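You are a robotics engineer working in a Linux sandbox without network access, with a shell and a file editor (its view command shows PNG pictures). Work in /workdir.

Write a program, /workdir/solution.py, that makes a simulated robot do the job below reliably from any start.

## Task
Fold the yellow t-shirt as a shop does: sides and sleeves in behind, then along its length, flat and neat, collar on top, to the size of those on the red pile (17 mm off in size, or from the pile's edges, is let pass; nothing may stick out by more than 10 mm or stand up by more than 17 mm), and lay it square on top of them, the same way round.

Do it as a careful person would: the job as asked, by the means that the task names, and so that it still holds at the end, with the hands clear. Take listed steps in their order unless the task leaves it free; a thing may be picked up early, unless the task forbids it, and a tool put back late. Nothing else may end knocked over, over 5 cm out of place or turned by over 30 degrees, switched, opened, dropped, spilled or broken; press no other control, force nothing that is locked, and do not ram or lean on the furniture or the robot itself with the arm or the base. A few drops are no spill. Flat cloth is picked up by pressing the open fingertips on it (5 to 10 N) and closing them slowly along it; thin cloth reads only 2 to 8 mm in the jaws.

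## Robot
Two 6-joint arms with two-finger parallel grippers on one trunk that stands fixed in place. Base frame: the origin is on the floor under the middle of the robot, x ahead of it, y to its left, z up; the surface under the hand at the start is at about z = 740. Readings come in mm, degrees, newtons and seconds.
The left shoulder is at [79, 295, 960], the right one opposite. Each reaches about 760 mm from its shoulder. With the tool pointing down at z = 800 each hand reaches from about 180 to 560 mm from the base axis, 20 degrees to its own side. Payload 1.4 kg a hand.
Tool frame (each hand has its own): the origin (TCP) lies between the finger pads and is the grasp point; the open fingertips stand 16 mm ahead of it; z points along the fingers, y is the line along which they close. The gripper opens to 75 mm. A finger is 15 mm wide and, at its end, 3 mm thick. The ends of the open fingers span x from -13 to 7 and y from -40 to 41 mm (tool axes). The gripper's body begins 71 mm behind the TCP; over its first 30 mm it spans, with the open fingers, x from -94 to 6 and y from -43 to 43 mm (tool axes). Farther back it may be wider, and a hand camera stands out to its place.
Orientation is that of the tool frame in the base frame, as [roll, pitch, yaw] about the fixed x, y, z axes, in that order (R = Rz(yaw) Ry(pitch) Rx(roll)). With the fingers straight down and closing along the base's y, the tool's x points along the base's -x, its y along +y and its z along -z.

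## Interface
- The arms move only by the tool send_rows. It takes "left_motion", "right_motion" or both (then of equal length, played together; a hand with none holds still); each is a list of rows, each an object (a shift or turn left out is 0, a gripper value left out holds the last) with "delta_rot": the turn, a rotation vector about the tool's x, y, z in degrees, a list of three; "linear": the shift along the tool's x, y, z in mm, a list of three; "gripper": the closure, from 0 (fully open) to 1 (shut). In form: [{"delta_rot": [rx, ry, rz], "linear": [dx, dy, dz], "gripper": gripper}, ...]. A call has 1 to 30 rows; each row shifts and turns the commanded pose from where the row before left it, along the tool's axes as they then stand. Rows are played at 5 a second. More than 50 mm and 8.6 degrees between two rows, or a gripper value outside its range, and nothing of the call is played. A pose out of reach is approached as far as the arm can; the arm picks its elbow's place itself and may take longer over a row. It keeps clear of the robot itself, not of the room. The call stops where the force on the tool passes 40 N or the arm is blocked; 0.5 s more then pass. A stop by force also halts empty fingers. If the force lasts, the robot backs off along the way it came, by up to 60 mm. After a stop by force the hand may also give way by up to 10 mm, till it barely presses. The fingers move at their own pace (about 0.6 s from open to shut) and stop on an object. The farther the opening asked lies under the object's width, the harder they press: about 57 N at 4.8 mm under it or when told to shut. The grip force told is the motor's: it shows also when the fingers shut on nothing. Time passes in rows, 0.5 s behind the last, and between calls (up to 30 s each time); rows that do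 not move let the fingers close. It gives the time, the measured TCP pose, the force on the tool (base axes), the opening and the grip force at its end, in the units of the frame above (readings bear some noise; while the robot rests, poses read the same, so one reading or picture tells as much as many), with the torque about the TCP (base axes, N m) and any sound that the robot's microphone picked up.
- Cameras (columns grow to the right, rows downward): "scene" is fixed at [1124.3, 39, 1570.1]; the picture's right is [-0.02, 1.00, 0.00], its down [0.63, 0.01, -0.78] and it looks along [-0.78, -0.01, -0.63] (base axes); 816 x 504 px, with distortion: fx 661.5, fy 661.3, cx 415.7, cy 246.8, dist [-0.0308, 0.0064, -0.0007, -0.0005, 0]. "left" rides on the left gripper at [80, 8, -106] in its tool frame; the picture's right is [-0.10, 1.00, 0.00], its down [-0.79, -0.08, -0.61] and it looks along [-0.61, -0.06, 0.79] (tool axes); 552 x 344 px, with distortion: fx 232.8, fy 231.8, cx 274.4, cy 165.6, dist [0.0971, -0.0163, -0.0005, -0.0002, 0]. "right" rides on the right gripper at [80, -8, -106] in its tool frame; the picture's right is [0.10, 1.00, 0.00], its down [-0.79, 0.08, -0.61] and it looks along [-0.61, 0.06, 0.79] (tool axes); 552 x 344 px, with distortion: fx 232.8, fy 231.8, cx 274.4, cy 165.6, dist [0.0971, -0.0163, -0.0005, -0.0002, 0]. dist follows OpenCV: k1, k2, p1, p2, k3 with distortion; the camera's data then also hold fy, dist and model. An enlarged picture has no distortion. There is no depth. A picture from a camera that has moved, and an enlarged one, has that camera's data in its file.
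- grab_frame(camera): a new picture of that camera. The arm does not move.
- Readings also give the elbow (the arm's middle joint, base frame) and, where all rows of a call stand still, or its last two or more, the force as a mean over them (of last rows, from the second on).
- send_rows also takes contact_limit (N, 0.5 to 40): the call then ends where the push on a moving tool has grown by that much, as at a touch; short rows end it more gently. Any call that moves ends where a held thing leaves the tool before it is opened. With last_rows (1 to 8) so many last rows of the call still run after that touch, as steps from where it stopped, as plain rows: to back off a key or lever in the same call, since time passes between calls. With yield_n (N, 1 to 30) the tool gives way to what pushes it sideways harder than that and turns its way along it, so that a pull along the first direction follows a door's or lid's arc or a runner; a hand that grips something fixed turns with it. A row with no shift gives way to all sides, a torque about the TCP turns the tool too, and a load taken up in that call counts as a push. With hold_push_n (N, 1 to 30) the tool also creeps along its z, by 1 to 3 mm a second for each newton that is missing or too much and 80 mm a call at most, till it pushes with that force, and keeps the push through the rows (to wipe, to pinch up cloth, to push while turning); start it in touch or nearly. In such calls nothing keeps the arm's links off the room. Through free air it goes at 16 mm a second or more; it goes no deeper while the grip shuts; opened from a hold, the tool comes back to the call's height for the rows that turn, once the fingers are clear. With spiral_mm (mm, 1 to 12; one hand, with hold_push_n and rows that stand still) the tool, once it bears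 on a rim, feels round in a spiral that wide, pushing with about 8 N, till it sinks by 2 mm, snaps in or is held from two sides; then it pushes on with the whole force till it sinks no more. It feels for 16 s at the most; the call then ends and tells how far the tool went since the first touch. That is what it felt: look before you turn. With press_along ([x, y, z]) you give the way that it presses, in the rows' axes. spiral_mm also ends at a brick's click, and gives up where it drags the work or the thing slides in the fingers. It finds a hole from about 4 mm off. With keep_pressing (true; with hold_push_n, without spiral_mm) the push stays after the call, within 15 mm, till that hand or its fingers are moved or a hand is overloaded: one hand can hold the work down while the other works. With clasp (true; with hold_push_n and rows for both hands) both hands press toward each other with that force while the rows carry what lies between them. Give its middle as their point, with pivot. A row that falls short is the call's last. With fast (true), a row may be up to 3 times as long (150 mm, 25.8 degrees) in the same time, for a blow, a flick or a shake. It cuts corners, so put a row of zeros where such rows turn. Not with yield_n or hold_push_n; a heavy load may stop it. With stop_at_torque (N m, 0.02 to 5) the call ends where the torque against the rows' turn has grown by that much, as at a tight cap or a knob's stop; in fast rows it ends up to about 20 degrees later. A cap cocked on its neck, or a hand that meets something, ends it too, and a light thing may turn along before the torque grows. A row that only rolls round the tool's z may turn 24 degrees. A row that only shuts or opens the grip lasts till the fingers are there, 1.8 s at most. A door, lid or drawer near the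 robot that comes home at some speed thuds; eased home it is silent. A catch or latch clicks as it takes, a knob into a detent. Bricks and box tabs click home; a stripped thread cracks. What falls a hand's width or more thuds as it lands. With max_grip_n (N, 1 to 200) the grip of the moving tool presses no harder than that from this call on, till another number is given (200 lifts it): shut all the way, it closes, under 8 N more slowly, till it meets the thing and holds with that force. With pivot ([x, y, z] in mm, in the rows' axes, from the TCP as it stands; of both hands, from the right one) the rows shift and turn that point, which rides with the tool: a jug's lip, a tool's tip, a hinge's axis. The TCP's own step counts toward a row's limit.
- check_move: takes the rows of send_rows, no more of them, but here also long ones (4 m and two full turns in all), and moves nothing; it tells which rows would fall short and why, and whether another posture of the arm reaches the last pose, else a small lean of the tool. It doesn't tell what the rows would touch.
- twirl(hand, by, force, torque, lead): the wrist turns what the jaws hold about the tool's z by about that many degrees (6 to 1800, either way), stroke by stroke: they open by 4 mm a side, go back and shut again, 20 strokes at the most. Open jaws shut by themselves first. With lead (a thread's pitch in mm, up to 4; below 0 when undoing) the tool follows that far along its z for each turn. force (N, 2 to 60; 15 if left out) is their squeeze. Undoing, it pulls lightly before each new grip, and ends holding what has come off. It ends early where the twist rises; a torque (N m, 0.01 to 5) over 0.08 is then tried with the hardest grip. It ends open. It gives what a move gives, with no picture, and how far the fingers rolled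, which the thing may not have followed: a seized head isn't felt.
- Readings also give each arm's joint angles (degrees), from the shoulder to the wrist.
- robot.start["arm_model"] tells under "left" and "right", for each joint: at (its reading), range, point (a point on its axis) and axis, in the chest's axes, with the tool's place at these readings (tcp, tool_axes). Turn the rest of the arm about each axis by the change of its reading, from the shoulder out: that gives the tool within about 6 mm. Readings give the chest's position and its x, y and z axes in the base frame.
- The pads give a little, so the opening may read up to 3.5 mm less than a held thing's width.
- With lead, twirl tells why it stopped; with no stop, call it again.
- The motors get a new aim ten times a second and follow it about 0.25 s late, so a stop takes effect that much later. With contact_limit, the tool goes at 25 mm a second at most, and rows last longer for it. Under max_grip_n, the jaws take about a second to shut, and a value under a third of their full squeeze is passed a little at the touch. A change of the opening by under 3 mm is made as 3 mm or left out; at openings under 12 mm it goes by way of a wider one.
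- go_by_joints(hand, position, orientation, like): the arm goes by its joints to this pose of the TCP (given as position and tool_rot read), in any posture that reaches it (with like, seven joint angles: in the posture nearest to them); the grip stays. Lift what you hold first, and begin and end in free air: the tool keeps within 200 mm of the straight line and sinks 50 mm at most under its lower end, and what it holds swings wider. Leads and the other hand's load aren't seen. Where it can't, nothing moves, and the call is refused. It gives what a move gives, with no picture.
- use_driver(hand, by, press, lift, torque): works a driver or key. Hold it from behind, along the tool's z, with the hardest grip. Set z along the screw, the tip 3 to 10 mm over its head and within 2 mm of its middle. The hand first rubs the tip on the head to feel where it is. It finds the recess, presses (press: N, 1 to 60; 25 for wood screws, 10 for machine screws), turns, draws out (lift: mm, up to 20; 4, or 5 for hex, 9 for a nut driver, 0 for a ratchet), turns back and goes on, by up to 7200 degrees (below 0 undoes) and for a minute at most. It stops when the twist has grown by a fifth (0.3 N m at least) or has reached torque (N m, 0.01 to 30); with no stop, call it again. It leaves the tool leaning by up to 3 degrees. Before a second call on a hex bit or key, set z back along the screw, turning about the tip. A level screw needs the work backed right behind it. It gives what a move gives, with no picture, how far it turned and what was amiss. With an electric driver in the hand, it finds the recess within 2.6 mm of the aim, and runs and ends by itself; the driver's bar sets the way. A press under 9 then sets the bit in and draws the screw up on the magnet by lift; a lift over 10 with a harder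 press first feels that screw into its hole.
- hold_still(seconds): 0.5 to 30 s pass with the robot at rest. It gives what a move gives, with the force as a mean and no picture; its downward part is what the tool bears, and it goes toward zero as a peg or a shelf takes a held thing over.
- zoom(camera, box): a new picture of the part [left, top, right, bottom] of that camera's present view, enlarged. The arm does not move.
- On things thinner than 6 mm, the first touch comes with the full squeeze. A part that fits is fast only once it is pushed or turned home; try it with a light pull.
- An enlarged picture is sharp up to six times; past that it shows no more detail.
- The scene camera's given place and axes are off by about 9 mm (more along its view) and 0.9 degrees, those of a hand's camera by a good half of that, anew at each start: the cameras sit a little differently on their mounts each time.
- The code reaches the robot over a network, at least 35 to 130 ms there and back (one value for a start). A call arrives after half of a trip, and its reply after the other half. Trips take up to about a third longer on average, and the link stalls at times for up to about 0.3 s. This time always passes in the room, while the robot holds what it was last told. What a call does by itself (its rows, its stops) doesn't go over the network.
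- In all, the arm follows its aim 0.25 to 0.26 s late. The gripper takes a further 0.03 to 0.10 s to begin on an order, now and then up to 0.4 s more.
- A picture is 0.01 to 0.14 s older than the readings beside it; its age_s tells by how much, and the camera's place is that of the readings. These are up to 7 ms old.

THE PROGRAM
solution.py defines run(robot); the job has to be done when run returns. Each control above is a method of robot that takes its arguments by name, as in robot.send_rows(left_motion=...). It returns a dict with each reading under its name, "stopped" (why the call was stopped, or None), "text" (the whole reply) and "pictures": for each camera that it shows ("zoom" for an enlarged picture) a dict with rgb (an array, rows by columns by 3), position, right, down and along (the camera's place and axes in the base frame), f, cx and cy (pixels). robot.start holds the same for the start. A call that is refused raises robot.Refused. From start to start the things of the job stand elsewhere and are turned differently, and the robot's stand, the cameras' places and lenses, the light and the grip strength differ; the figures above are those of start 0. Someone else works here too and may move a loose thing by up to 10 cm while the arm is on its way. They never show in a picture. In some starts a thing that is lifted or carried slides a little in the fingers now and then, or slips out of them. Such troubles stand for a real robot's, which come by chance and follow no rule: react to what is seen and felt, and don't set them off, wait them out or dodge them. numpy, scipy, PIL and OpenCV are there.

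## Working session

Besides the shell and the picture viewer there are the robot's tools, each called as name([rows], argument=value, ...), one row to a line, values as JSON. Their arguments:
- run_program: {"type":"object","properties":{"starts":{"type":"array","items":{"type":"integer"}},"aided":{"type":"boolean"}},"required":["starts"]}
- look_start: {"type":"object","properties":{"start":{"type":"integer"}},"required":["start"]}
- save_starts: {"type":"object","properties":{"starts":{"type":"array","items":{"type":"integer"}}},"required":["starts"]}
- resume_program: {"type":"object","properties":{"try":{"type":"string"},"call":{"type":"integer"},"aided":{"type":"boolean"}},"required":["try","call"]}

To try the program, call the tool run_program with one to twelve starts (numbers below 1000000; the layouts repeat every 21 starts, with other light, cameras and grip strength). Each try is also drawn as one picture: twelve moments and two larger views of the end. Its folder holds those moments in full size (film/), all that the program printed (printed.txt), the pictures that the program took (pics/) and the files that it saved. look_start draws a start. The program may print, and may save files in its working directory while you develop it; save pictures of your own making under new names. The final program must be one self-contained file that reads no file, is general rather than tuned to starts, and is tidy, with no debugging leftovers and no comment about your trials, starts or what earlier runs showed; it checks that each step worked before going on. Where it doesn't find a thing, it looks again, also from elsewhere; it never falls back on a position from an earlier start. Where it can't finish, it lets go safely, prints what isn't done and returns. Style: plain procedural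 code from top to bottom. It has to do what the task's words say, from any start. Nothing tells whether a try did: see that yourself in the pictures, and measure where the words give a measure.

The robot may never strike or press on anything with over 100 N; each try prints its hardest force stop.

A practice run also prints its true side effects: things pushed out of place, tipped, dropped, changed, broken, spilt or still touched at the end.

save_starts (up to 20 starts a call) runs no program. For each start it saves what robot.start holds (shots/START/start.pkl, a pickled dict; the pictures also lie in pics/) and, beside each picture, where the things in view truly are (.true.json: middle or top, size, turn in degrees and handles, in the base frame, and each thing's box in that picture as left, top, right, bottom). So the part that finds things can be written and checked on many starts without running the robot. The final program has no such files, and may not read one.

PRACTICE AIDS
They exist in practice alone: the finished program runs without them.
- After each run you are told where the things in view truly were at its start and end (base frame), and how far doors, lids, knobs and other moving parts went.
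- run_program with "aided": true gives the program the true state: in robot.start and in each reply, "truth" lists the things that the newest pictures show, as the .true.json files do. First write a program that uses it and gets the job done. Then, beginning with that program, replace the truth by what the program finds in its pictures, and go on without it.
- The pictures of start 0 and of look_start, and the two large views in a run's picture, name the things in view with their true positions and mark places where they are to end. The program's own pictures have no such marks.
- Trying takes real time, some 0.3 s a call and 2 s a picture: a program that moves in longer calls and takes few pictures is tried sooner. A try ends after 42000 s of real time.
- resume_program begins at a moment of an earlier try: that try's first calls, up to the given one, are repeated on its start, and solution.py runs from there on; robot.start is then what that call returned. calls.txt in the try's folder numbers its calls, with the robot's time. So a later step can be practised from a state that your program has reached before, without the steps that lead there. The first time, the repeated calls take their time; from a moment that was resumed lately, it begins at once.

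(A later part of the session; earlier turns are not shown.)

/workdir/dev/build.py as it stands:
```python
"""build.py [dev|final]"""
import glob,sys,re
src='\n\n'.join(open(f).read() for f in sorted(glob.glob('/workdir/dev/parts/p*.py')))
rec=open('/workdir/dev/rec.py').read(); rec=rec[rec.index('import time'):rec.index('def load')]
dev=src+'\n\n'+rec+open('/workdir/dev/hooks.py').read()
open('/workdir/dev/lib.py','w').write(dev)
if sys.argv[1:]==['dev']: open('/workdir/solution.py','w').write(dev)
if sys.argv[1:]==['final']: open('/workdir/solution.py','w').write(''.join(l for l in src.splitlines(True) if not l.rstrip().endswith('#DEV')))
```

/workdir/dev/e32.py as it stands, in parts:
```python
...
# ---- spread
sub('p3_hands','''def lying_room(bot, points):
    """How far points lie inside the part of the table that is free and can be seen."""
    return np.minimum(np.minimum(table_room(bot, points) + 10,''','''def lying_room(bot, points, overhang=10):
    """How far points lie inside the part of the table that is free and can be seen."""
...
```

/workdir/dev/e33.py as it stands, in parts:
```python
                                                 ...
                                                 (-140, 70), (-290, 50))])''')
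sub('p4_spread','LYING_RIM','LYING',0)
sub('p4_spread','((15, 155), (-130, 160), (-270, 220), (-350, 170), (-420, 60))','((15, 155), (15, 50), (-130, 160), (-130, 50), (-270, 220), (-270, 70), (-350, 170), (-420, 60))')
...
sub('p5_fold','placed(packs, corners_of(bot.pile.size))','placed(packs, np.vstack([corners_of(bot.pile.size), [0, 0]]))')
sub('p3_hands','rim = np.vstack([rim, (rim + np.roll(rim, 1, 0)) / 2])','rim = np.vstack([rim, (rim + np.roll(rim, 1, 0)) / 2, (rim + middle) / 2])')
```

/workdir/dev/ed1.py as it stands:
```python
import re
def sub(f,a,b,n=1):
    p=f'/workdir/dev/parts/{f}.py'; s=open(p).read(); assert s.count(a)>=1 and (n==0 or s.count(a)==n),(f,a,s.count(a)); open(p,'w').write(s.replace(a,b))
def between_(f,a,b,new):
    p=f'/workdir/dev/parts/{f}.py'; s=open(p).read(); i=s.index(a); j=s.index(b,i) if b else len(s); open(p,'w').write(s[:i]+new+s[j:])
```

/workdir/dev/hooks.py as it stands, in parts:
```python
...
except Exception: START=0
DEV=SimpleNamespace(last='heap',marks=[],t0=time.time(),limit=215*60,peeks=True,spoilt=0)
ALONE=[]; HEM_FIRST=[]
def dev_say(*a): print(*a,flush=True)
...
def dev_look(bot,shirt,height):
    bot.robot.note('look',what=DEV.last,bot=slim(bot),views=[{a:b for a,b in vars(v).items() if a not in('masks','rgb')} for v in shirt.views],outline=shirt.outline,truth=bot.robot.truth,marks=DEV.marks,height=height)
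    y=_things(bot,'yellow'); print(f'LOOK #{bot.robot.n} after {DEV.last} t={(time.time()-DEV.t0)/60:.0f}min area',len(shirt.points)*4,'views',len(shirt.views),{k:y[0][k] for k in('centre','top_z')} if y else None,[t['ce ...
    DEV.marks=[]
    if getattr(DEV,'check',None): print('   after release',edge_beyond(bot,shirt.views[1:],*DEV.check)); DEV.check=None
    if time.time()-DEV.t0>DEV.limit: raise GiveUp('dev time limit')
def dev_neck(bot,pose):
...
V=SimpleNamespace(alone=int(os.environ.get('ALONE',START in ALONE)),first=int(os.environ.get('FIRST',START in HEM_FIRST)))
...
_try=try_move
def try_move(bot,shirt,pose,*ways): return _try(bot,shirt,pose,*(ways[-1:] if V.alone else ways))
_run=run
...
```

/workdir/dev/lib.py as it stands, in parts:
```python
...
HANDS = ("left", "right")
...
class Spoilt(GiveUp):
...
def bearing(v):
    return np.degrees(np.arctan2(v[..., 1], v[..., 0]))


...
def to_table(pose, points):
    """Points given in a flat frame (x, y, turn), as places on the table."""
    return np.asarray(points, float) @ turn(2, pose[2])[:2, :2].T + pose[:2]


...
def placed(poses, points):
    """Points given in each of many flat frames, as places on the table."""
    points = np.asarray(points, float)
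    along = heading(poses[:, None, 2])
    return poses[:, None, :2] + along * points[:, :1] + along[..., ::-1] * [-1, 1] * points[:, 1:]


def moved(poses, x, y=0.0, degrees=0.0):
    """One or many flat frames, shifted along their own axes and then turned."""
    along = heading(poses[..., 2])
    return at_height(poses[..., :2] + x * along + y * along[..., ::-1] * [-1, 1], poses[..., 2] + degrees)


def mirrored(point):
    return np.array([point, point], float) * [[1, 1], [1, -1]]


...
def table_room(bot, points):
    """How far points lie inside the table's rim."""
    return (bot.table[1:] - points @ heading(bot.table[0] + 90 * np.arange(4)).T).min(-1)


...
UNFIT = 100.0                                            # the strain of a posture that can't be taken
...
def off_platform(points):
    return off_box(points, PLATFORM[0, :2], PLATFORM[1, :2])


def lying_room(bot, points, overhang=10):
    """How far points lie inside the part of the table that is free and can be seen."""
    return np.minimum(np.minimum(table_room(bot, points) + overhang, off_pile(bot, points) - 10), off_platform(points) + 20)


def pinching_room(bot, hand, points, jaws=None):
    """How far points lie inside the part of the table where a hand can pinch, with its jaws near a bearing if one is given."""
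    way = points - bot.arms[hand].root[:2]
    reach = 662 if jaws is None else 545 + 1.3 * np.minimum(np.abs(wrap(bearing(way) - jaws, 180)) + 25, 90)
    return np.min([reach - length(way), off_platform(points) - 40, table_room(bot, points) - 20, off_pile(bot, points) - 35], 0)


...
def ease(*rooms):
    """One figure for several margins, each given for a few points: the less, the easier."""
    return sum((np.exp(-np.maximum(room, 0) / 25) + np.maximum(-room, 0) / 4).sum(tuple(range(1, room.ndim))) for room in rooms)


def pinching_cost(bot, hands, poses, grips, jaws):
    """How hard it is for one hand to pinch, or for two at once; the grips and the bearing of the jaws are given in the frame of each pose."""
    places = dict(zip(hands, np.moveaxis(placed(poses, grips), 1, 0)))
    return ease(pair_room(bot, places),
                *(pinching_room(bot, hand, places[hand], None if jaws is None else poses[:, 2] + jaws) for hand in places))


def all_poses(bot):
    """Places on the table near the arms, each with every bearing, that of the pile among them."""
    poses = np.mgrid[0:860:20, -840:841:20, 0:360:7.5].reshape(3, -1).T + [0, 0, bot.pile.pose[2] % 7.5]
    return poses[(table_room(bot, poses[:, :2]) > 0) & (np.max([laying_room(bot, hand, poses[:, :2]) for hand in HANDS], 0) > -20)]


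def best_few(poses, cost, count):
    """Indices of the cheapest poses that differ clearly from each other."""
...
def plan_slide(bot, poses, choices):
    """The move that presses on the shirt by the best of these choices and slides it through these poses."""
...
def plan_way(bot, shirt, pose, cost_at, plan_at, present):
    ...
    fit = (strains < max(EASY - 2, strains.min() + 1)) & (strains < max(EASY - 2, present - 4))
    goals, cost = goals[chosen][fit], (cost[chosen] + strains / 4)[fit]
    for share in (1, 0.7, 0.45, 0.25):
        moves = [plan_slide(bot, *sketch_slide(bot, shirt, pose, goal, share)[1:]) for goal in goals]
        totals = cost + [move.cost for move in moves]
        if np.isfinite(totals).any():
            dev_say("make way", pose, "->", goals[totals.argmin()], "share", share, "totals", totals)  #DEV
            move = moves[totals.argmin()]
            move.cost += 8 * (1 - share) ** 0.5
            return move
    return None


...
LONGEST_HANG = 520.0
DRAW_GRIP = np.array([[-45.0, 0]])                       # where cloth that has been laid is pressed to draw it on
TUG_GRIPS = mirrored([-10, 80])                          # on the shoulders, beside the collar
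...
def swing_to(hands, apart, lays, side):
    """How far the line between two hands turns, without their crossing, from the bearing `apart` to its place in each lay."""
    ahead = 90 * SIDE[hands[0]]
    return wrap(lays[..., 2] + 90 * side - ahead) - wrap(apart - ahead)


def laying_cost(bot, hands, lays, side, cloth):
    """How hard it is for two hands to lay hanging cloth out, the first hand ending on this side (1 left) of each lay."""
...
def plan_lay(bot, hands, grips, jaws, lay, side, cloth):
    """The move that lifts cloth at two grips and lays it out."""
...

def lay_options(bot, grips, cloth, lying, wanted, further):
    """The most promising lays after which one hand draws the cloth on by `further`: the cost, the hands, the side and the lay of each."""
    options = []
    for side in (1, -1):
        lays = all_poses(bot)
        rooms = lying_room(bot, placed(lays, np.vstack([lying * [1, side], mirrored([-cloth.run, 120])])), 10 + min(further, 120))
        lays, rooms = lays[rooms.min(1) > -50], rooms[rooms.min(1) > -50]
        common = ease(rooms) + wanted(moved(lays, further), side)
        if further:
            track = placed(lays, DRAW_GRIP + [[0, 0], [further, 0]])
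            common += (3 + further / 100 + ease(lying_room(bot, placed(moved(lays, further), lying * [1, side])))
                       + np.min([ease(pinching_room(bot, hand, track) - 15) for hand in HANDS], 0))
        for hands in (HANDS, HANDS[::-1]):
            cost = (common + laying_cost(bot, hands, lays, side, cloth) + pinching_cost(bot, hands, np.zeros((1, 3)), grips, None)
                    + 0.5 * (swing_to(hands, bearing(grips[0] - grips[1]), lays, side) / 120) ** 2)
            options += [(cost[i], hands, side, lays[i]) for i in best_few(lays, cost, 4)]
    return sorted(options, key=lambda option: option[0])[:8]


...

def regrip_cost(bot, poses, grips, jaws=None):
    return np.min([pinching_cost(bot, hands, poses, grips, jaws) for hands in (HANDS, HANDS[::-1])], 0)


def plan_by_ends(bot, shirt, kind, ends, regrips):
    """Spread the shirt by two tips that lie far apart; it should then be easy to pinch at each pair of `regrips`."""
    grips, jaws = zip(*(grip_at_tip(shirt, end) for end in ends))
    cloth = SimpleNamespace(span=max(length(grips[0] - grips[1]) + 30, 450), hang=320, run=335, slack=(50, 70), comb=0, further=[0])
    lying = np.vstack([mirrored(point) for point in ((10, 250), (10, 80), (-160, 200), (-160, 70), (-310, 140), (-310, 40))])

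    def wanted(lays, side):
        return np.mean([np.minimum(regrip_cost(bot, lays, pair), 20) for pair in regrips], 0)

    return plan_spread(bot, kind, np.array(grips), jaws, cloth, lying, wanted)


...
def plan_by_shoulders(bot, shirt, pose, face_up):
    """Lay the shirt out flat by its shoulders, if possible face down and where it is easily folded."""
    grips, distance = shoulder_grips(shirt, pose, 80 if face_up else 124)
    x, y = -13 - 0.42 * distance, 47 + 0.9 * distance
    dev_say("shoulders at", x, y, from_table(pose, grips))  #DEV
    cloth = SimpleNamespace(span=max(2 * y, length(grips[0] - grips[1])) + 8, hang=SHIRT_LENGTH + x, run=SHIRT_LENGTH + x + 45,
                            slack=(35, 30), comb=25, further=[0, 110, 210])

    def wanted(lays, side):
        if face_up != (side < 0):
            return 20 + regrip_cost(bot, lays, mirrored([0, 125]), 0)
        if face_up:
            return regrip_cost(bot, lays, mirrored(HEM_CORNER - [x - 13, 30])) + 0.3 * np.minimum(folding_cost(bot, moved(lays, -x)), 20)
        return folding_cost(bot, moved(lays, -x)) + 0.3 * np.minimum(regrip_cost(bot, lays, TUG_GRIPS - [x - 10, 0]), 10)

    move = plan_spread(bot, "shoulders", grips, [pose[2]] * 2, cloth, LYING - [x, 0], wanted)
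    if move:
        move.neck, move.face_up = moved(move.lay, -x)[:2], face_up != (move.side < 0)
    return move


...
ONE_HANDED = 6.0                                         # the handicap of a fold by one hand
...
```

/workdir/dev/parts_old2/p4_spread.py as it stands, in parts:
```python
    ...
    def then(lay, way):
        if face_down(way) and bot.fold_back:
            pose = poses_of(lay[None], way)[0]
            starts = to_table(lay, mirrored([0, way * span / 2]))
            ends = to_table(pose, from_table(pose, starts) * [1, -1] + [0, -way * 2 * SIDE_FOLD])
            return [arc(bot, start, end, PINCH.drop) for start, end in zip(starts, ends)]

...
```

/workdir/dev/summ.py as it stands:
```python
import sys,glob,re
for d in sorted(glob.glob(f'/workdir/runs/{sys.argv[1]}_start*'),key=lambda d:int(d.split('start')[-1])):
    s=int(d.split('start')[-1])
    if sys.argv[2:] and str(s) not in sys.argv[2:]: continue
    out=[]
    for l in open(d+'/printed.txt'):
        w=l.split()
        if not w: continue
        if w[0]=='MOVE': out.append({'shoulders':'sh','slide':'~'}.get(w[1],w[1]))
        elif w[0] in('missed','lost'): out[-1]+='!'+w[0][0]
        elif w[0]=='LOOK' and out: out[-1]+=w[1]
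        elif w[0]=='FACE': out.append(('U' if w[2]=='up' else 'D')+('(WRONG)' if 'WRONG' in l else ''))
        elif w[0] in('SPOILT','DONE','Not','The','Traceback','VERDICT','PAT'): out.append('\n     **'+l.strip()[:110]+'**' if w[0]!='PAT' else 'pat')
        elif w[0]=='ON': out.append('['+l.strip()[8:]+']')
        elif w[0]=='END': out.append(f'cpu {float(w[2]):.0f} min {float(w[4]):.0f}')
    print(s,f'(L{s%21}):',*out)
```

```bash
cd /workdir/dev; cat > e34.py <<'E'
from ed1 import *
sub('p3_hands','''def lying_room(bot, points, overhang=10):
    """How far points lie inside the part of the table that is free and can be seen."""
    return np.minimum(np.minimum(table_room(bot, points) + overhang,''','''def lying_room(bot, points):
    """How far points lie inside the part of the table that is free and can be seen."""
    return np.minimum(np.minimum(table_room(bot, points) + 10,''')
sub('p3_hands','''            move.cost += 8 * (1 - share) ** 0.5
''','''            move.cost = max(move.cost, totals.min() - 7) + 8 * (1 - share) ** 0.5
''')
between_('p4_spread','def lay_options(','def regrip_cost(','''def drawn_on(lays, way, swing):
    """The poses of cloth, laid at these poses, that is drawn on so far at an angle to its axis; it turns as a trailer does."""
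    return moved(moved(lays, 0, 0, swing), way, 0, -swing * np.exp(-way / 250))


def lay_options(bot, grips, cloth, lying, wanted, way, swing):
    """The most promising lays after which the cloth is drawn on like this: the cost, the hands, the side and the lay of each.

    Till it is drawn on, its end may lie on the pile or hang a little over the table's rim.
    """
    lays = all_poses(bot)
    trail = placed(lays, np.vstack([lying, mirrored([-cloth.run, 120])]))
    rooms = np.minimum(table_room(bot, trail) + 110, off_platform(trail) + 20) if way else lying_room(bot, trail)
    lays, common = lays[rooms.min(1) > -50], ease(rooms[rooms.min(1) > -50])
    rests = drawn_on(lays, way, swing)
    if way:
        track = np.hstack([placed(poses, DRAW_GRIP) for poses in (lays, rests)])
        common += (3 + way / 100 + abs(swing) / 10 + ease(lying_room(bot, placed(rests, lying)))
                   + np.min([ease(pinching_room(bot, hand, track) - 15) for hand in HANDS], 0))
    options = []
    for side, hands in itertools.product((1, -1), (HANDS, HANDS[::-1])):
        cost = (common + laying_cost(bot, hands, lays, side, cloth) + pinching_cost(bot, hands, np.zeros((1, 3)), grips, None)
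                + 0.5 * (swing_to(hands, bearing(grips[0] - grips[1]), lays, side) / 120) ** 2)
        fair = np.flatnonzero(cost < cost.min() + 18)
        cost = cost[fair] + wanted(rests[fair], side)
        options += [(cost[i], hands, side, lays[fair[i]]) for i in best_few(lays[fair], cost, 4)]
    return sorted(options, key=lambda option: option[0])[:8]


def plan_spread(bot, kind, grips, jaws, cloth, lying, wanted):
    """The best move that lifts the shirt at two grips, stretches it and lays it out behind the hands; None if there is none.

    `lying` are points of the cloth in the frame of a lay.
    `wanted(lays, side)` gives the further cost of each lay in which the first grip ends on that side (1 left).
    Where the hands have little room in common, one of them then draws the cloth on.
    """
    best = None
    for way, swing in cloth.draws:
        if best and best.cost < 12:
            break
        for cost, hands, side, lay in lay_options(bot, grips, cloth, lying, wanted, way, swing):
            if best and best.cost < cost + 1.5:
                break
            move = plan_lay(bot, hands, grips, jaws, lay, side, cloth)
            move.kind, move.side, move.cost, move.lay = kind, side, cost + move.strain / 3, drawn_on(lay, way, swing)
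            move.lying = to_table(move.lay, lying)
            if way:
                poses = np.array([drawn_on(lay, gone, swing) for gone in np.linspace(0, way, 6)])
                move.then = plan_slide(bot, poses, [((hand,), DRAW_GRIP, 0) for hand in HANDS])
                move.cost += move.then.cost / 2
            if move.strain < UNFIT - 3 and move.cost < (best.cost if best else np.inf):
                best = move
    return best


''')
sub('p4_spread','further=[0])','draws=DRAWS[:1])')
sub('p4_spread','further=[0, 110, 210])','draws=DRAWS)',2)
sub('p4_spread','DRAW_GRIP = ','DRAWS = [(0, 0), (110, 0), (210, 0), (210, -20), (210, 20)]\nDRAW_GRIP = ')
E
python3 e34.py && python3 build.py && timeout 580 ./py mock.py 14 16 17 11 13 19
```

```text
14 up 53s T173 line:1 ends:1 shoulders@131:1 DRAW@131:0 SLIDE@125:0 side+1@125:4 side-1s@125:1 side-1h@125:0 1:@125:2 length@-55:2 SLIDE@50:0 tow(125,254,-0)@50:0 nudge@50:0 pat@50:0 pat@50:0 pat@50:0 pat@50:0 pat@50:0
14 dn 64s T159 line:1 ends:1 shoulders@-23:5!gap15:carry_out<carry[9] SLIDE@-25:0 side-1s@-25:0 side-1h@-25:1 side+1s@-25:2 side+1h@-25:0 1:@-25:2 length@155:2 SLIDE@50:0 tow(154,251,0)@48:0 pat@48:0 pat@48:0 pat@48:0 pat@48:0
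16 up 96s T184 line:0 ends:1 line:0 ends:2 shoulders@153:1 DRAW@153:0 SLIDE@94:3!low-20:slide<sl[2]P side+1@94:1 SLIDE@89:1!low-4:slide<sl[2]P side-1@89:4 1:@89:3 length@-91:3 SLIDE@34:0 tow(143,252,0)@33:0 pat@33:0 pat@33:0 pat@33:0 pat@33:0
16 dn 224s T281 line:0 ends:1 line:0 ends:2 shoulders@168:2 shoulders@160:2 shoulders@163:2 line:0 ends:2 shoulders@154:1 DRAW@154:0 SLIDE@112:2!low-5:slide<sl[6]T SLIDE@102:1!low-4:slide<sl[2]P side+1@102:2 SLIDE@87:2!low-4:slide<sl[1]P side-1@87:1 1:@87:3 length@-93:3 SLIDE@34:0 tow(142,253,0)@35:0 nudge@34:0 pat@34:0 pat@34:0 pat@34:0 pat@34:0 pat@34:0
17 up 170s T210 line:0 ends:1 cuffs:1 hem@-45:2 DRAW@-45:0 shoulders@150:1 DRAW@150:0 SLIDE@113:2!low-5:slide<sl[8]T side+1@113:1 SLIDE@113:0 side-1s@113:0 side-1h@113:0 1:@113:2 length@-67:2 SLIDE@60:0 tow(141,250,0)@64:1 nudge@60:5 pat@60:0 pat@60:0 pat@60:0 pat@60:0 pat@60:0
17 dn 45s T159 line:0 ends:1 shoulders@165:5 side+1s@165:1 side+1h@165:0 side-1s@165:0 side-1h@165:1 1:@165:2 length@-15:2 SLIDE@60:0 tow(159,259,0)@58:1 nudge@60:1 pat@60:0 pat@60:0 pat@60:0 pat@60:0 pat@60:0
11 up 42s T118 line:0 ends:1 shoulders@-24:1 side-1@-24:2!gap16:let_go<carry_out[4] side+1s@-24:1 side+1h@-24:0 1:@-24:5 length@156:5 SLIDE@45:0 tow(1,255,0)@43:4!low-23:let_go<carry_out[1]T pat@43:0 pat@43:0 pat@43:0 pat@43:0
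11 dn 22s T118 line:0 ends:1 shoulders@156:1 side+1@156:3!gap12:let_go<carry_out[3] side-1s@156:0 side-1h@156:1 length@-24:4 SLIDE@45:0 tow(1,255,0)@43:4!low-23:let_go<carry_out[1]T pat@43:0 pat@43:0 pat@43:0 pat@43:0
13 up 47s T144 line:0 ends:1 shoulders@27:2 side+1@27:2 side-1s@27:2 side-1h@27:0 SLIDE@111:3!low-5:slide<sl[6]T 1:@111:1 length@-69:1 SLIDE@-56:0 tow(131,254,0)@-58:1 pat@-58:0 pat@-58:0 pat@-58:0 pat@-58:0
13 dn 43s T153 line:0 ends:1 shoulders@-168:3 SLIDE@-131:1 side-1@-131:3 side+1s@-131:1 side+1h@-131:2 SLIDE@-161:1 length@19:5 SLIDE@-56:0 tow(131,255,0)@-57:1 pat@-57:0 pat@-57:0 pat@-57:0 pat@-57:0
19 up 32s T164 line:0 ends:1 shoulders@20:2 side+1@20:1 SLIDE@-44:1 side-1@-44:2 SLIDE@-150:2 length@30:4 SLIDE@-67:0 tow(137,258,0)@-64:0 nudge@-67:0 pat@-67:0 pat@-67:0 pat@-67:0 pat@-67:0 pat@-67:0
19 dn 38s T159 line:0 ends:1 shoulders@-175:3 SLIDE@121:1 side-1@121:1 SLIDE@113:1 side+1@113:1 1:@113:1 length@-67:1 SLIDE@-67:0 tow(138,258,0)@-64:0 nudge@-67:0 pat@-67:0 pat@-67:0 pat@-67:0 pat@-67:0 pat@-67:0
```

```bash
cd /workdir/dev; python3 - <<'E'
s=open('hooks.py').read()
s=s.replace("limit=215*60","limit=140*60")
s=s.replace("if time.time()-DEV.t0>DEV.limit:","if time.time()-DEV.t0>DEV.limit-(25*60 if DEV.last.split()[0] in('line','ends','cuffs') else 0):")
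s=s.replace("ALONE=[]; HEM_FIRST=[]","ALONE=[44,46,48,49,50,57]; HEM_FIRST=[49,50,57,61]; BOTH_LENGTH=[48,57]")
s=s.replace("*(ways[-1:] if V.alone else ways))","*(ways[-1:] if V.alone and not(START in BOTH_LENGTH and ways[-1][0]>ONE_HANDED) else ways))")
open('hooks.py','w').write(s)
E
python3 build.py dev; timeout 280 ./py mock.py 0d 3u 5d 20u 12u 8d; ALONE=1 FIRST=1 timeout 250 ./py mock.py 2u 7d
```

```text
0 dn 30s T160 line:0 ends:1 shoulders@165:1 side+1@165:3!gap19:carry_out<carry[8] SLIDE@-121:1 side-1@-121:2 SLIDE@179:1 length@-1:5 SLIDE@44:0 tow(149,252,-0)@41:1!low-18:let_go<carry_out[1]T nudge@44:0 pat@44:0 pat@44:0 pat@44:0 pat@44:0 pat@44:0
3 up 35s T169 line:0 ends:1 shoulders@26:2 side+1@26:2 SLIDE@-41:3 side-1@-41:1 SLIDE@-146:3 length@34:3 SLIDE@-41:0 tow(141,253,-0)@-43:0 nudge@-41:0 pat@-41:0 pat@-41:0 pat@-41:0 pat@-41:0 pat@-41:0
5 dn 30s T160 line:0 ends:0 shoulders@-12:2 side-1@-12:2!gap-11:let_go<carry_out[6] SLIDE@47:1 side+1@47:1 SLIDE@160:2 length@-20:3 SLIDE@10:1 tow(143,247,-0)@3:0 nudge@10:0 pat@10:0 pat@10:0 pat@10:0 pat@10:0 pat@10:0
20 up 36s T157 line:1 ends:1 shoulders@-7:2 side-1@-7:1 SLIDE@31:1 side+1@31:0 SLIDE@144:2 length@-36:3 SLIDE@9:1 tow(152,252,0)@6:0 nudge@9:0 pat@9:0 pat@9:0 pat@9:0 pat@9:0 pat@9:0
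12 up 32s T160 line:1 ends:1 shoulders@-16:1 side-1@-16:1 SLIDE@39:1 side+1@39:1 SLIDE@159:2 length@-21:3 SLIDE@9:2 tow(157,261,0)@16:1 nudge@9:0 pat@9:0 pat@9:0 pat@9:0 pat@9:0 pat@9:0
8 dn 32s T155 line:0 ends:1 shoulders@161:1 side+1@161:2 SLIDE@-146:1 side-1@-146:1 SLIDE@-176:1 length@4:2 SLIDE@19:1 tow(166,257,-0)@21:0!low-5:let_go<carry_out[1]T nudge@19:0 pat@19:0 pat@19:0 pat@19:0 pat@19:0 pat@19:0
2 up 21s T155 line:0 ends:1 shoulders@-15:1 side-1h@-15:0 side-1s@-15:0 side+1h@-15:0 side+1s@-15:1 SLIDE@-90:2 1:@-90:2 length@90:2 SLIDE@-2:1 tow(145,246,0)@0:0 pat@0:0 pat@0:0 pat@0:0 pat@0:0
7 dn 17s T166 line:0 ends:1 shoulders@154:1 side+1h@154:0 side+1s@154:0 SLIDE@148:1 side-1h@148:1 side-1s@148:0 1:@148:2 length@-32:2 SLIDE@-2:1 tow(132,245,0)@-7:0 nudge@-2:0 pat@-2:0 pat@-2:0 pat@-2:0 pat@-2:0
```

```bash
cd /workdir/dev; cp -r parts parts_C; python3 build.py dev; grep -n "^ALONE\|^FIRST\|limit=" ../solution.py
```

```text
1765:FIRST = 0
2268:DEV=SimpleNamespace(last='heap',marks=[],t0=time.time(),limit=140*60,peeks=True,spoilt=0)
2269:ALONE=[44,46,48,49,50,57]; HEM_FIRST=[49,50,57,61]; BOTH_LENGTH=[48,57]
2326:FIRST=V.first
```

run_program(starts=[56,37,59,53,76,61,44,46,48,49,50,57], aided=true)

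```text
start 56: the program ran to its end; ended at 557 s after 284 calls; force stops 0; side effects: none; picture: runs/031_start56/film.png
truly, at the start (base frame, mm): yellow t-shirt middle [329.0, 418.0, 772.0], its own corners (two of the hem, then the upper outer ends) [[296.0, 362.0, 741.0], [321.0, 391.0, 741.0], [424.0, 400.0, 741.0], [235.0, 407.0, 741.0]], the middle of its top edge [385.0, 498.0, 741.0], 22% lying open
truly, at the end (base frame, mm): yellow t-shirt middle [357.0, 376.0, 760.0], its own corners (two of the hem, then the upper outer ends) [[417.0, 435.0, 800.0], [388.0, 505.0, 741.0], [402.0, 524.0, 741.0], [380.0, 201.0, 745.0]], the middle of its top edge [379.0, 418.0, 794.0], 29% lying open

start 37: the program ran to its end; ended at 727 s after 314 calls; force stops 0; side effects: none; picture: runs/031_start37/film.png
truly, at the start (base frame, mm): yellow t-shirt middle [332.0, 382.0, 772.0], its own corners (two of the hem, then the upper outer ends) [[305.0, 323.0, 741.0], [327.0, 354.0, 741.0], [429.0, 372.0, 741.0], [241.0, 363.0, 741.0]], the middle of its top edge [382.0, 466.0, 741.0], 22% lying open; folded red t-shirt middle [543.0, 71.0, 771.0], turned -56.0 degrees; folded red t-shirt middle [542.0, 69.0, 750.0], turned -59.0 degrees
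truly, at the end (base frame, mm): yellow t-shirt middle [313.0, 453.0, 753.0], its own corners (two of the hem, then the upper outer ends) [[393.0, 362.0, 763.0], [243.0, 224.0, 744.0], [384.0, 319.0, 741.0], [326.0, 684.0, 748.0]], the middle of its top edge [415.0, 517.0, 742.0], 48% lying open

start 59: the program ran to its end; ended at 749 s after 409 calls; force stops 0; side effects: none; picture: runs/031_start59/film.png
truly, at the start (base frame, mm): yellow t-shirt middle [367.0, 345.0, 773.0], its own corners (two of the hem, then the upper outer ends) [[334.0, 290.0, 741.0], [359.0, 319.0, 741.0], [462.0, 326.0, 741.0], [274.0, 336.0, 741.0]], the middle of its top edge [425.0, 424.0, 741.0], 22% lying open; folded red t-shirt middle [646.0, 93.0, 771.0], turned -30.0 degrees; folded red t-shirt middle [639.0, 99.0, 750.0], turned -33.0 degrees
truly, at the end (base frame, mm): yellow t-shirt middle [638.0, 79.0, 793.0], its own corners (two of the hem, then the upper outer ends) [[709.0, 156.0, 793.0], [752.0, 111.0, 794.0], [652.0, 102.0, 793.0], [542.0, 117.0, 792.0]], the middle of its top edge [687.0, 130.0, 792.0], 28% lying open

start 53: the program ran to its end; ended at 738 s after 424 calls; force stops 0; side effects: none; picture: runs/031_start53/film.png
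truly, at the start (base frame, mm): yellow t-shirt middle [414.0, 140.0, 773.0], its own corners (two of the hem, then the upper outer ends) [[378.0, 87.0, 741.0], [404.0, 114.0, 741.0], [508.0, 115.0, 741.0], [321.0, 135.0, 741.0]], the middle of its top edge [476.0, 215.0, 741.0], 22% lying open
truly, at the end (base frame, mm): yellow t-shirt middle [533.0, 190.0, 744.0], its own corners (two of the hem, then the upper outer ends) [[260.0, 199.0, 742.0], [451.0, 438.0, 750.0], [750.0, 309.0, 742.0], [488.0, -13.0, 741.0]], the middle of its top edge [691.0, 76.0, 742.0], 94% lying open

start 76: the program ran to its end; ended at 615 s after 328 calls; force stops 0; side effects: none; picture: runs/031_start76/film.png
truly, at the start (base frame, mm): yellow t-shirt middle [377.0, -372.0, 773.0], its own corners (two of the hem, then the upper outer ends) [[355.0, -311.0, 741.0], [362.0, -349.0, 741.0], [303.0, -434.0, 741.0], [428.0, -293.0, 741.0]], the middle of its top edge [403.0, -466.0, 741.0], 22% lying open; folded red t-shirt middle [116.0, -514.0, 771.0], turned -146.0 degrees; folded red t-shirt middle [114.0, -513.0, 750.0], turned -149.0 degrees
truly, at the end (base frame, mm): yellow t-shirt middle [560.0, -209.0, 756.0], its own corners (two of the hem, then the upper outer ends) [[511.0, -83.0, 743.0], [546.0, 23.0, 742.0], [487.0, -239.0, 742.0], [519.0, -399.0, 743.0]], the middle of its top edge [604.0, -314.0, 744.0], 45% lying open; folded red t-shirt middle [116.0, -514.0, 771.0], turned -146.0 degrees; folded red t-shirt middle [114.0, -513.0, 750.0], turned -149.0 degrees

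start 61: the program ran to its end; ended at 683 s after 377 calls; force stops 0; side effects: none; picture: runs/031_start61/film.png
truly, at the start (base frame, mm): yellow t-shirt middle [371.0, -346.0, 773.0], its own corners (two of the hem, then the upper outer ends) [[353.0, -284.0, 741.0], [357.0, -322.0, 741.0], [292.0, -403.0, 741.0], [427.0, -271.0, 741.0]], the middle of its top edge [390.0, -442.0, 741.0], 22% lying open; folded red t-shirt middle [209.0, -594.0, 771.0], turned -157.0 degrees; folded red t-shirt middle [214.0, -587.0, 750.0], turned -160.0 degrees
truly, at the end (base frame, mm): yellow t-shirt middle [500.0, -141.0, 758.0], its own corners (two of the hem, then the upper outer ends) [[611.0, 49.0, 744.0], [494.0, -187.0, 793.0], [460.0, -348.0, 741.0], [546.0, -82.0, 746.0]], the middle of its top edge [475.0, -207.0, 743.0], 34% lying open; folded red t-shirt middle [209.0, -594.0, 771.0], turned -157.0 degrees; folded red t-shirt middle [214.0, -587.0, 750.0], turned -160.0 degrees

start 44: the program ran to its end; ended at 519 s after 320 calls; force stops 0; side effects: none; picture: runs/031_start44/film.png
truly, at the start (base frame, mm): yellow t-shirt middle [394.0, 143.0, 772.0], its own corners (two of the hem, then the upper outer ends) [[329.0, 145.0, 741.0], [366.0, 137.0, 741.0], [422.0, 50.0, 741.0], [341.0, 220.0, 741.0]], the middle of its top edge [491.0, 130.0, 741.0], 22% lying open; folded red t-shirt middle [426.0, -261.0, 771.0], turned -92.0 degrees; folded red t-shirt middle [425.0, -260.0, 750.0], turned -95.0 degrees
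truly, at the end (base frame, mm): yellow t-shirt middle [410.0, 393.0, 759.0], its own corners (two of the hem, then the upper outer ends) [[484.0, 401.0, 742.0], [494.0, 458.0, 743.0], [398.0, 362.0, 764.0], [417.0, 277.0, 749.0]], the middle of its top edge [359.0, 323.0, 749.0], 34% lying open; folded red t-shirt middle [426.0, -261.0, 771.0], turned -92.0 degrees

start 46: the program ran to its end; ended at 671 s after 403 calls; force stops 0; side effects: none; picture: runs/031_start46/film.png
truly, at the start (base frame, mm): yellow t-shirt middle [561.0, 57.0, 773.0], its own corners (two of the hem, then the upper outer ends) [[498.0, 71.0, 741.0], [533.0, 56.0, 741.0], [573.0, -39.0, 741.0], [522.0, 142.0, 741.0]], the middle of its top edge [654.0, 28.0, 741.0], 22% lying open; folded red t-shirt middle [441.0, -298.0, 771.0], turned -76.0 degrees; folded red t-shirt middle [439.0, -289.0, 750.0], turned -79.0 degrees
truly, at the end (base frame, mm): yellow t-shirt middle [469.0, 145.0, 745.0], its own corners (two of the hem, then the upper outer ends) [[740.0, 200.0, 742.0], [610.0, -77.0, 754.0], [345.0, 32.0, 762.0], [468.0, 361.0, 750.0]], the middle of its top edge [300.0, 222.0, 742.0], 91% lying open; folded red t-shirt middle [441.0, -298.0, 771.0], turned -76.0 degrees

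start 48: the program ran to its end; ended at 646 s after 449 calls; force stops 0; side effects: none; picture: runs/031_start48/film.png
truly, at the start (base frame, mm): yellow t-shirt middle [535.0, 56.0, 772.0], its own corners (two of the hem, then the upper outer ends) [[471.0, 49.0, 741.0], [509.0, 47.0, 741.0], [577.0, -31.0, 741.0], [470.0, 125.0, 741.0]], the middle of its top edge [632.0, 59.0, 741.0], 22% lying open; folded red t-shirt middle [405.0, -262.0, 771.0], turned -87.0 degrees; folded red t-shirt middle [405.0, -258.0, 750.0], turned -90.0 degrees
truly, at the end (base frame, mm): yellow t-shirt middle [381.0, -270.0, 795.0], its own corners (two of the hem, then the upper outer ends) [[481.0, -198.0, 788.0], [437.0, -305.0, 795.0], [407.0, -288.0, 786.0], [353.0, -226.0, 797.0]], the middle of its top edge [491.0, -268.0, 783.0], 28% lying open; folded red t-shirt middle [405.0, -262.0, 771.0], turned -87.0 degrees

start 49: the program ran to its end; ended at 506 s after 330 calls; force stops 0; side effects: none; picture: runs/031_start49/film.png
truly, at the start (base frame, mm): yellow t-shirt middle [508.0, 11.0, 772.0], its own corners (two of the hem, then the upper outer ends) [[443.0, 13.0, 741.0], [481.0, 5.0, 741.0], [538.0, -80.0, 741.0], [453.0, 87.0, 741.0]], the middle of its top edge [605.0, 1.0, 741.0], 22% lying open; folded red t-shirt middle [458.0, -360.0, 771.0], turned -92.0 degrees; folded red t-shirt middle [457.0, -359.0, 750.0], turned -94.0 degrees
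truly, at the end (base frame, mm): yellow t-shirt middle [423.0, 83.0, 757.0], its own corners (two of the hem, then the upper outer ends) [[488.0, -96.0, 761.0], [507.0, -66.0, 745.0], [446.0, 80.0, 745.0], [418.0, 97.0, 750.0]], the middle of its top edge [356.0, 261.0, 742.0], 34% lying open; folded red t-shirt middle [458.0, -361.0, 771.0], turned -91.0 degrees; folded red t-shirt middle [457.0, -359.0, 750.0], turned -94.0 degrees

start 50: the program ran to its end; ended at 478 s after 313 calls; force stops 0; side effects: none; picture: runs/031_start50/film.png
truly, at the start (base frame, mm): yellow t-shirt middle [484.0, 98.0, 772.0], its own corners (two of the hem, then the upper outer ends) [[419.0, 100.0, 741.0], [456.0, 92.0, 741.0], [513.0, 5.0, 741.0], [430.0, 174.0, 741.0]], the middle of its top edge [581.0, 86.0, 741.0], 22% lying open; folded red t-shirt middle [506.0, -257.0, 771.0], turned -71.0 degrees; folded red t-shirt middle [504.0, -252.0, 750.0], turned -73.0 degrees
truly, at the end (base frame, mm): yellow t-shirt middle [614.0, 178.0, 753.0], its own corners (two of the hem, then the upper outer ends) [[539.0, 36.0, 742.0], [695.0, -59.0, 754.0], [551.0, 162.0, 741.0], [572.0, 292.0, 782.0]], the middle of its top edge [597.0, 336.0, 751.0], 41% lying open

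start 57: the program ran to its end; ended at 514 s after 311 calls; force stops 0; side effects: none; picture: runs/031_start57/film.png
truly, at the start (base frame, mm): yellow t-shirt middle [546.0, 124.0, 773.0], its own corners (two of the hem, then the upper outer ends) [[483.0, 137.0, 741.0], [518.0, 123.0, 741.0], [559.0, 28.0, 741.0], [506.0, 209.0, 741.0]], the middle of its top edge [640.0, 96.0, 741.0], 22% lying open; folded red t-shirt middle [548.0, -281.0, 771.0], turned -94.0 degrees; folded red t-shirt middle [546.0, -282.0, 750.0], turned -97.0 degrees
truly, at the end (base frame, mm): yellow t-shirt middle [531.0, -282.0, 794.0], its own corners (two of the hem, then the upper outer ends) [[626.0, -244.0, 791.0], [594.0, -254.0, 791.0], [512.0, -296.0, 791.0], [542.0, -305.0, 795.0]], the middle of its top edge [644.0, -282.0, 783.0], 28% lying open
```

```bash
cd /workdir/dev; python3 summ.py 031; ./py show3.py 031 44 46 48 49 50 57 cols=8
```

```text
37 (L16): line#56 ends#71 cuffs#86 D hem ~#108 line#120 ends#132 U cuffs#150 U line#165 ends#180 D sh#198 line#213 ends#228 U line#246 ends!m#260 line#278 ends#296 D line#313 
     **Not done: dev time limit** cpu 383 min 120
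44 (L2): line#56 ends#68 D sh#83 D side#105 side#124 side#141#148 length#169 ~#180 tow#193 [[ 9.3 -9.3] turn -2.9 size [221.9 196.3] off 15.0] nudge#205 [[ 0.5 -1.7] turn -0.7 size [222.2 195.4] off 3.1] pat pat pat pat pat pat pat#233 [[ 0.1 -2.8] turn -1.2 size [222.9 202. ] off 5.2] pat#243 [[-0.3 -3.4] turn -0.3 size [224.  199.1] off 3.9] D(WRONG) 
     **VERDICT size [-2.2 14.1] corners [ -0.9   3.1   1.2   4.1   0.3 -10.   -1.8 -11. ] out 6.6 red 0** 
     **SPOILT it is not of the pile's size**#253 line#268 ends#280 hem#292 line#304 line#319 
     **Not done: dev time limit** cpu 109 min 118
46 (L4): line#59 ends#71 D sh#86 hem#98 D tug#112 D side#131 side#147 ~#158 side#174 side#193 length#215 ~#226 tow#238 [[17.9 -8.9] turn -7.2 size [228.1 212.2] off 32.0] nudge#251 [[ 8.5 -8.5] turn -3.1 size [235.  212.6] off 15.0] nudge#263 [[10.8 -6.5] turn -4.3 size [233.6 211.5] off 19.1] nudge#275 [[ 9.5 -4.6] turn -4.0 size [236.1 214.3] off 17.4] nudge#287 
     **SPOILT the shirt is not folded to the pile's size**#297 line#309 ends#324 D sh#342 D sh#357 D tug#372 D tug#387 D sh#402 
     **Not done: dev time limit** cpu 140 min 142
48 (L6): line#59 ends#71 line#83 ends#95 D sh#110 D side#136 side#152 side#168 side#185 length#204 ~#215 tow#227 [[6.6 2.1] turn 1.9 size [223.3 203. ] off 10.0] nudge#239 [[-3.1 -8.9] turn -0.1 size [229.5 213.9] off 9.1] pat pat pat pat pat#261 [[-2.9 -9.6] turn -0.3 size [229.7 215.8] off 10.3] U 
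     **VERDICT size [ 5.8 29.8] corners [  0.6   4.6  -5.2   5.9  -6.4 -23.9  -0.6 -25.2] out 14.9 red 0** 
     **SPOILT it is not of the pile's size it is not square on the pile cloth sticks out**#274 line#286 ends#298 hem#310 D sh#325 D tug#343 D side#365 side#381 side#398#405 length#425 ~#436 tow#448 
     **Not done: dev time limit** cpu 107 min 143
49 (L7): line!m#58 line#70 ends#85 cuffs#97 hem#109 D sh#124 D tug#139 D side#162 side#182 side#199 side#216 length#235 ~#246 tow#258 [[ 0.9 -4. ] turn -6.0 size [224.2 206.1] off 16.3] nudge#270 [[ 0.1 -1.5] turn -4.3 size [218.1 206.4] off 9.9] nudge#282 [[-2.   1.6] turn -2.5 size [219.3 202.6] off 6.5] pat pat pat pat pat pat#307 [[-2.  -0.2] turn -1.2 size [228.  206.7] off 4.2] U 
     **VERDICT size [-1.9 20.8] corners [ -0.8   7.8   1.2  12.6  -3.2  -8.2  -5.1 -13. ] out 8.9 red 0** 
     **SPOILT it is not of the pile's size**#317 line#329 
     **Not done: dev time limit** cpu 106 min 116
50 (L8): line#56 ends#68 D sh#83 D side#103 side#120 ~#131 side#148 side#165 length#186 ~#197 tow!m#208 tow#220 [[  3.  -10.7] turn -3.9 size [228.5 203.7] off 18.7] nudge#232 [[ 1.6 -3.4] turn -0.4 size [228.4 201.6] off 4.2] pat pat pat pat pat pat pat#260 [[ 0.5 -3.4] turn -0.3 size [230.9 206.4] off 4.0] pat pat#273 [[-0.4 -2.8] turn -0.1 size [232.2 205.4] off 3.0] D(WRONG) 
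     **VERDICT size [ 9.  19.5] corners [  4.3   6.7  -4.7   7.1  -5.  -12.4   4.  -12.8] out 11.3 red 0** 
     **SPOILT it is not of the pile's size cloth sticks out**#285 line#300 ends#312 
     **Not done: dev time limit** cpu 76 min 117
53 (L11): line#62 ends#77 U sh#92 D side#117 side#134 side#150 ~#161 ~#172 ~#183 length#202 ~#213 tow#226 [[  2.9 -11.2] turn -1.9 size [227.3 218.8] off 15.1] nudge#238 [[-12.3  -4.3] turn 3.0 size [227.7 213.3] off 18.0] pat pat pat pat pat pat#251 [[-10.1  -5.2] turn 4.6 size [228.3 212.9] off 19.1] pat pat#258 [[-10.3  -4.7] turn 4.7 size [227.2 213.2] off 19.3] nudge#270 [[-10.6  -1.6] turn 3.0 size [227.5 211.7] off 16.3] pat#280 [[-10.5   0.4] turn 12.5 size [241.3 212.6] off 36.4] U 
     **VERDICT size [16.8 23.5] corners [-28.   35.8 -39.1 -16.5   7.  -35.   18.1  17.4] out 18.3 red 0** 
     **SPOILT it is not of the pile's size it is not square on the pile cloth sticks out cloth stands up**#293 line#305 line#317 ends#329 hem#341 hem#359 U sh#377 D hem#391 D sh#409 D tug#423 
     **Not done: dev time limit** cpu 238 min 143
56 (L14): line#56 ends#74 line#89 ends#104 hem ~#132 line#144 ends#162 line#174 ends#195 line#207 ends#222 D sh ~#241 line#256 ends#271 line#283 
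     **Not done: dev time limit** cpu 177 min 117
57 (L15): line#59 ends#71 cuffs#83 line#98 ends#113 U sh#128 hem#143 D side#162 side#179 side#196 side#216 ~#227 ~#238 length#257 tow#270 [[-8.6 -6.2] turn -1.3 size [219.  189.4] off 10.9] nudge#282 [[-2.2 -0. ] turn -0.3 size [223.  188.1] off 2.6] pat pat pat pat pat pat#307 [[-2.2 -2.5] turn 0.6 size [222.6 195.4] off 3.7] D(WRONG) 
     **VERDICT size [-0.8 12. ] corners [-3.7  4.6 -2.9  2.3 -0.8 -9.7 -1.6 -7.4] out 4.1 red 0** 
     **DONE** 
     **The shirt is folded and lies on the pile.** cpu 88 min 117
59 (L17): line#65 ends#80 hem ~#102 U sh ~#121 D hem ~#143 U sh ~#165 D tug#183 D ~#197 ~#211 side#234 ~#245 side#268 length#287 ~#298 tow#310 [[  2.3 -17.9] turn -5.0 size [212.7 190.7] off 27.6] nudge#322 [[ 1.8 -9. ] turn 1.0 size [220.2 198.5] off 10.9] nudge#334 [[ 3. -8.] turn 2.6 size [221.  202.3] off 13.1] nudge#346 [[ 3.2 -4.2] turn 0.5 size [217.3 206.7] off 5.1] pat pat pat pat pat pat pat pat#374 [[ 3.3 -3.6] turn 2.8 size [223.5 207.7] off 9.1] nudge#386 [[ 1.7 -1.9] turn -1.7 size [218.6 207.2] off 5.3] pat pat pat pat#408 
     **Not done: dev time limit** cpu 237 min 140
61 (L19): line#62 ends#74 hem#86 D sh#100 D ~#117 
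     **SPOILT the shirt no longer lies flat**#127 D tug#142 D side#164 
     **SPOILT a side is not folded in straight**#174 D sh#193 D sh#211 D sh#229 D line#244 ends#256 hem#271 U sh#286 hem#298 D tug#313 D tug#328 D side#354 
     **SPOILT a side is not folded in straight**#364 line#376 
     **Not done: dev time limit** cpu 229 min 122
76 (L13): line#65 ends#77 line#89 ends#101 U cuffs#116 hem#128 U sh#142 hem#154 D tug!l#169 D side#195 side#212 side#228 ~#239 ~#250 length!l#266 
     **SPOILT the sides are not folded in to the pile's width**#273 line#285 line#303 ends#315 line#327 
     **Not done: dev time limit** cpu 206 min 122
```

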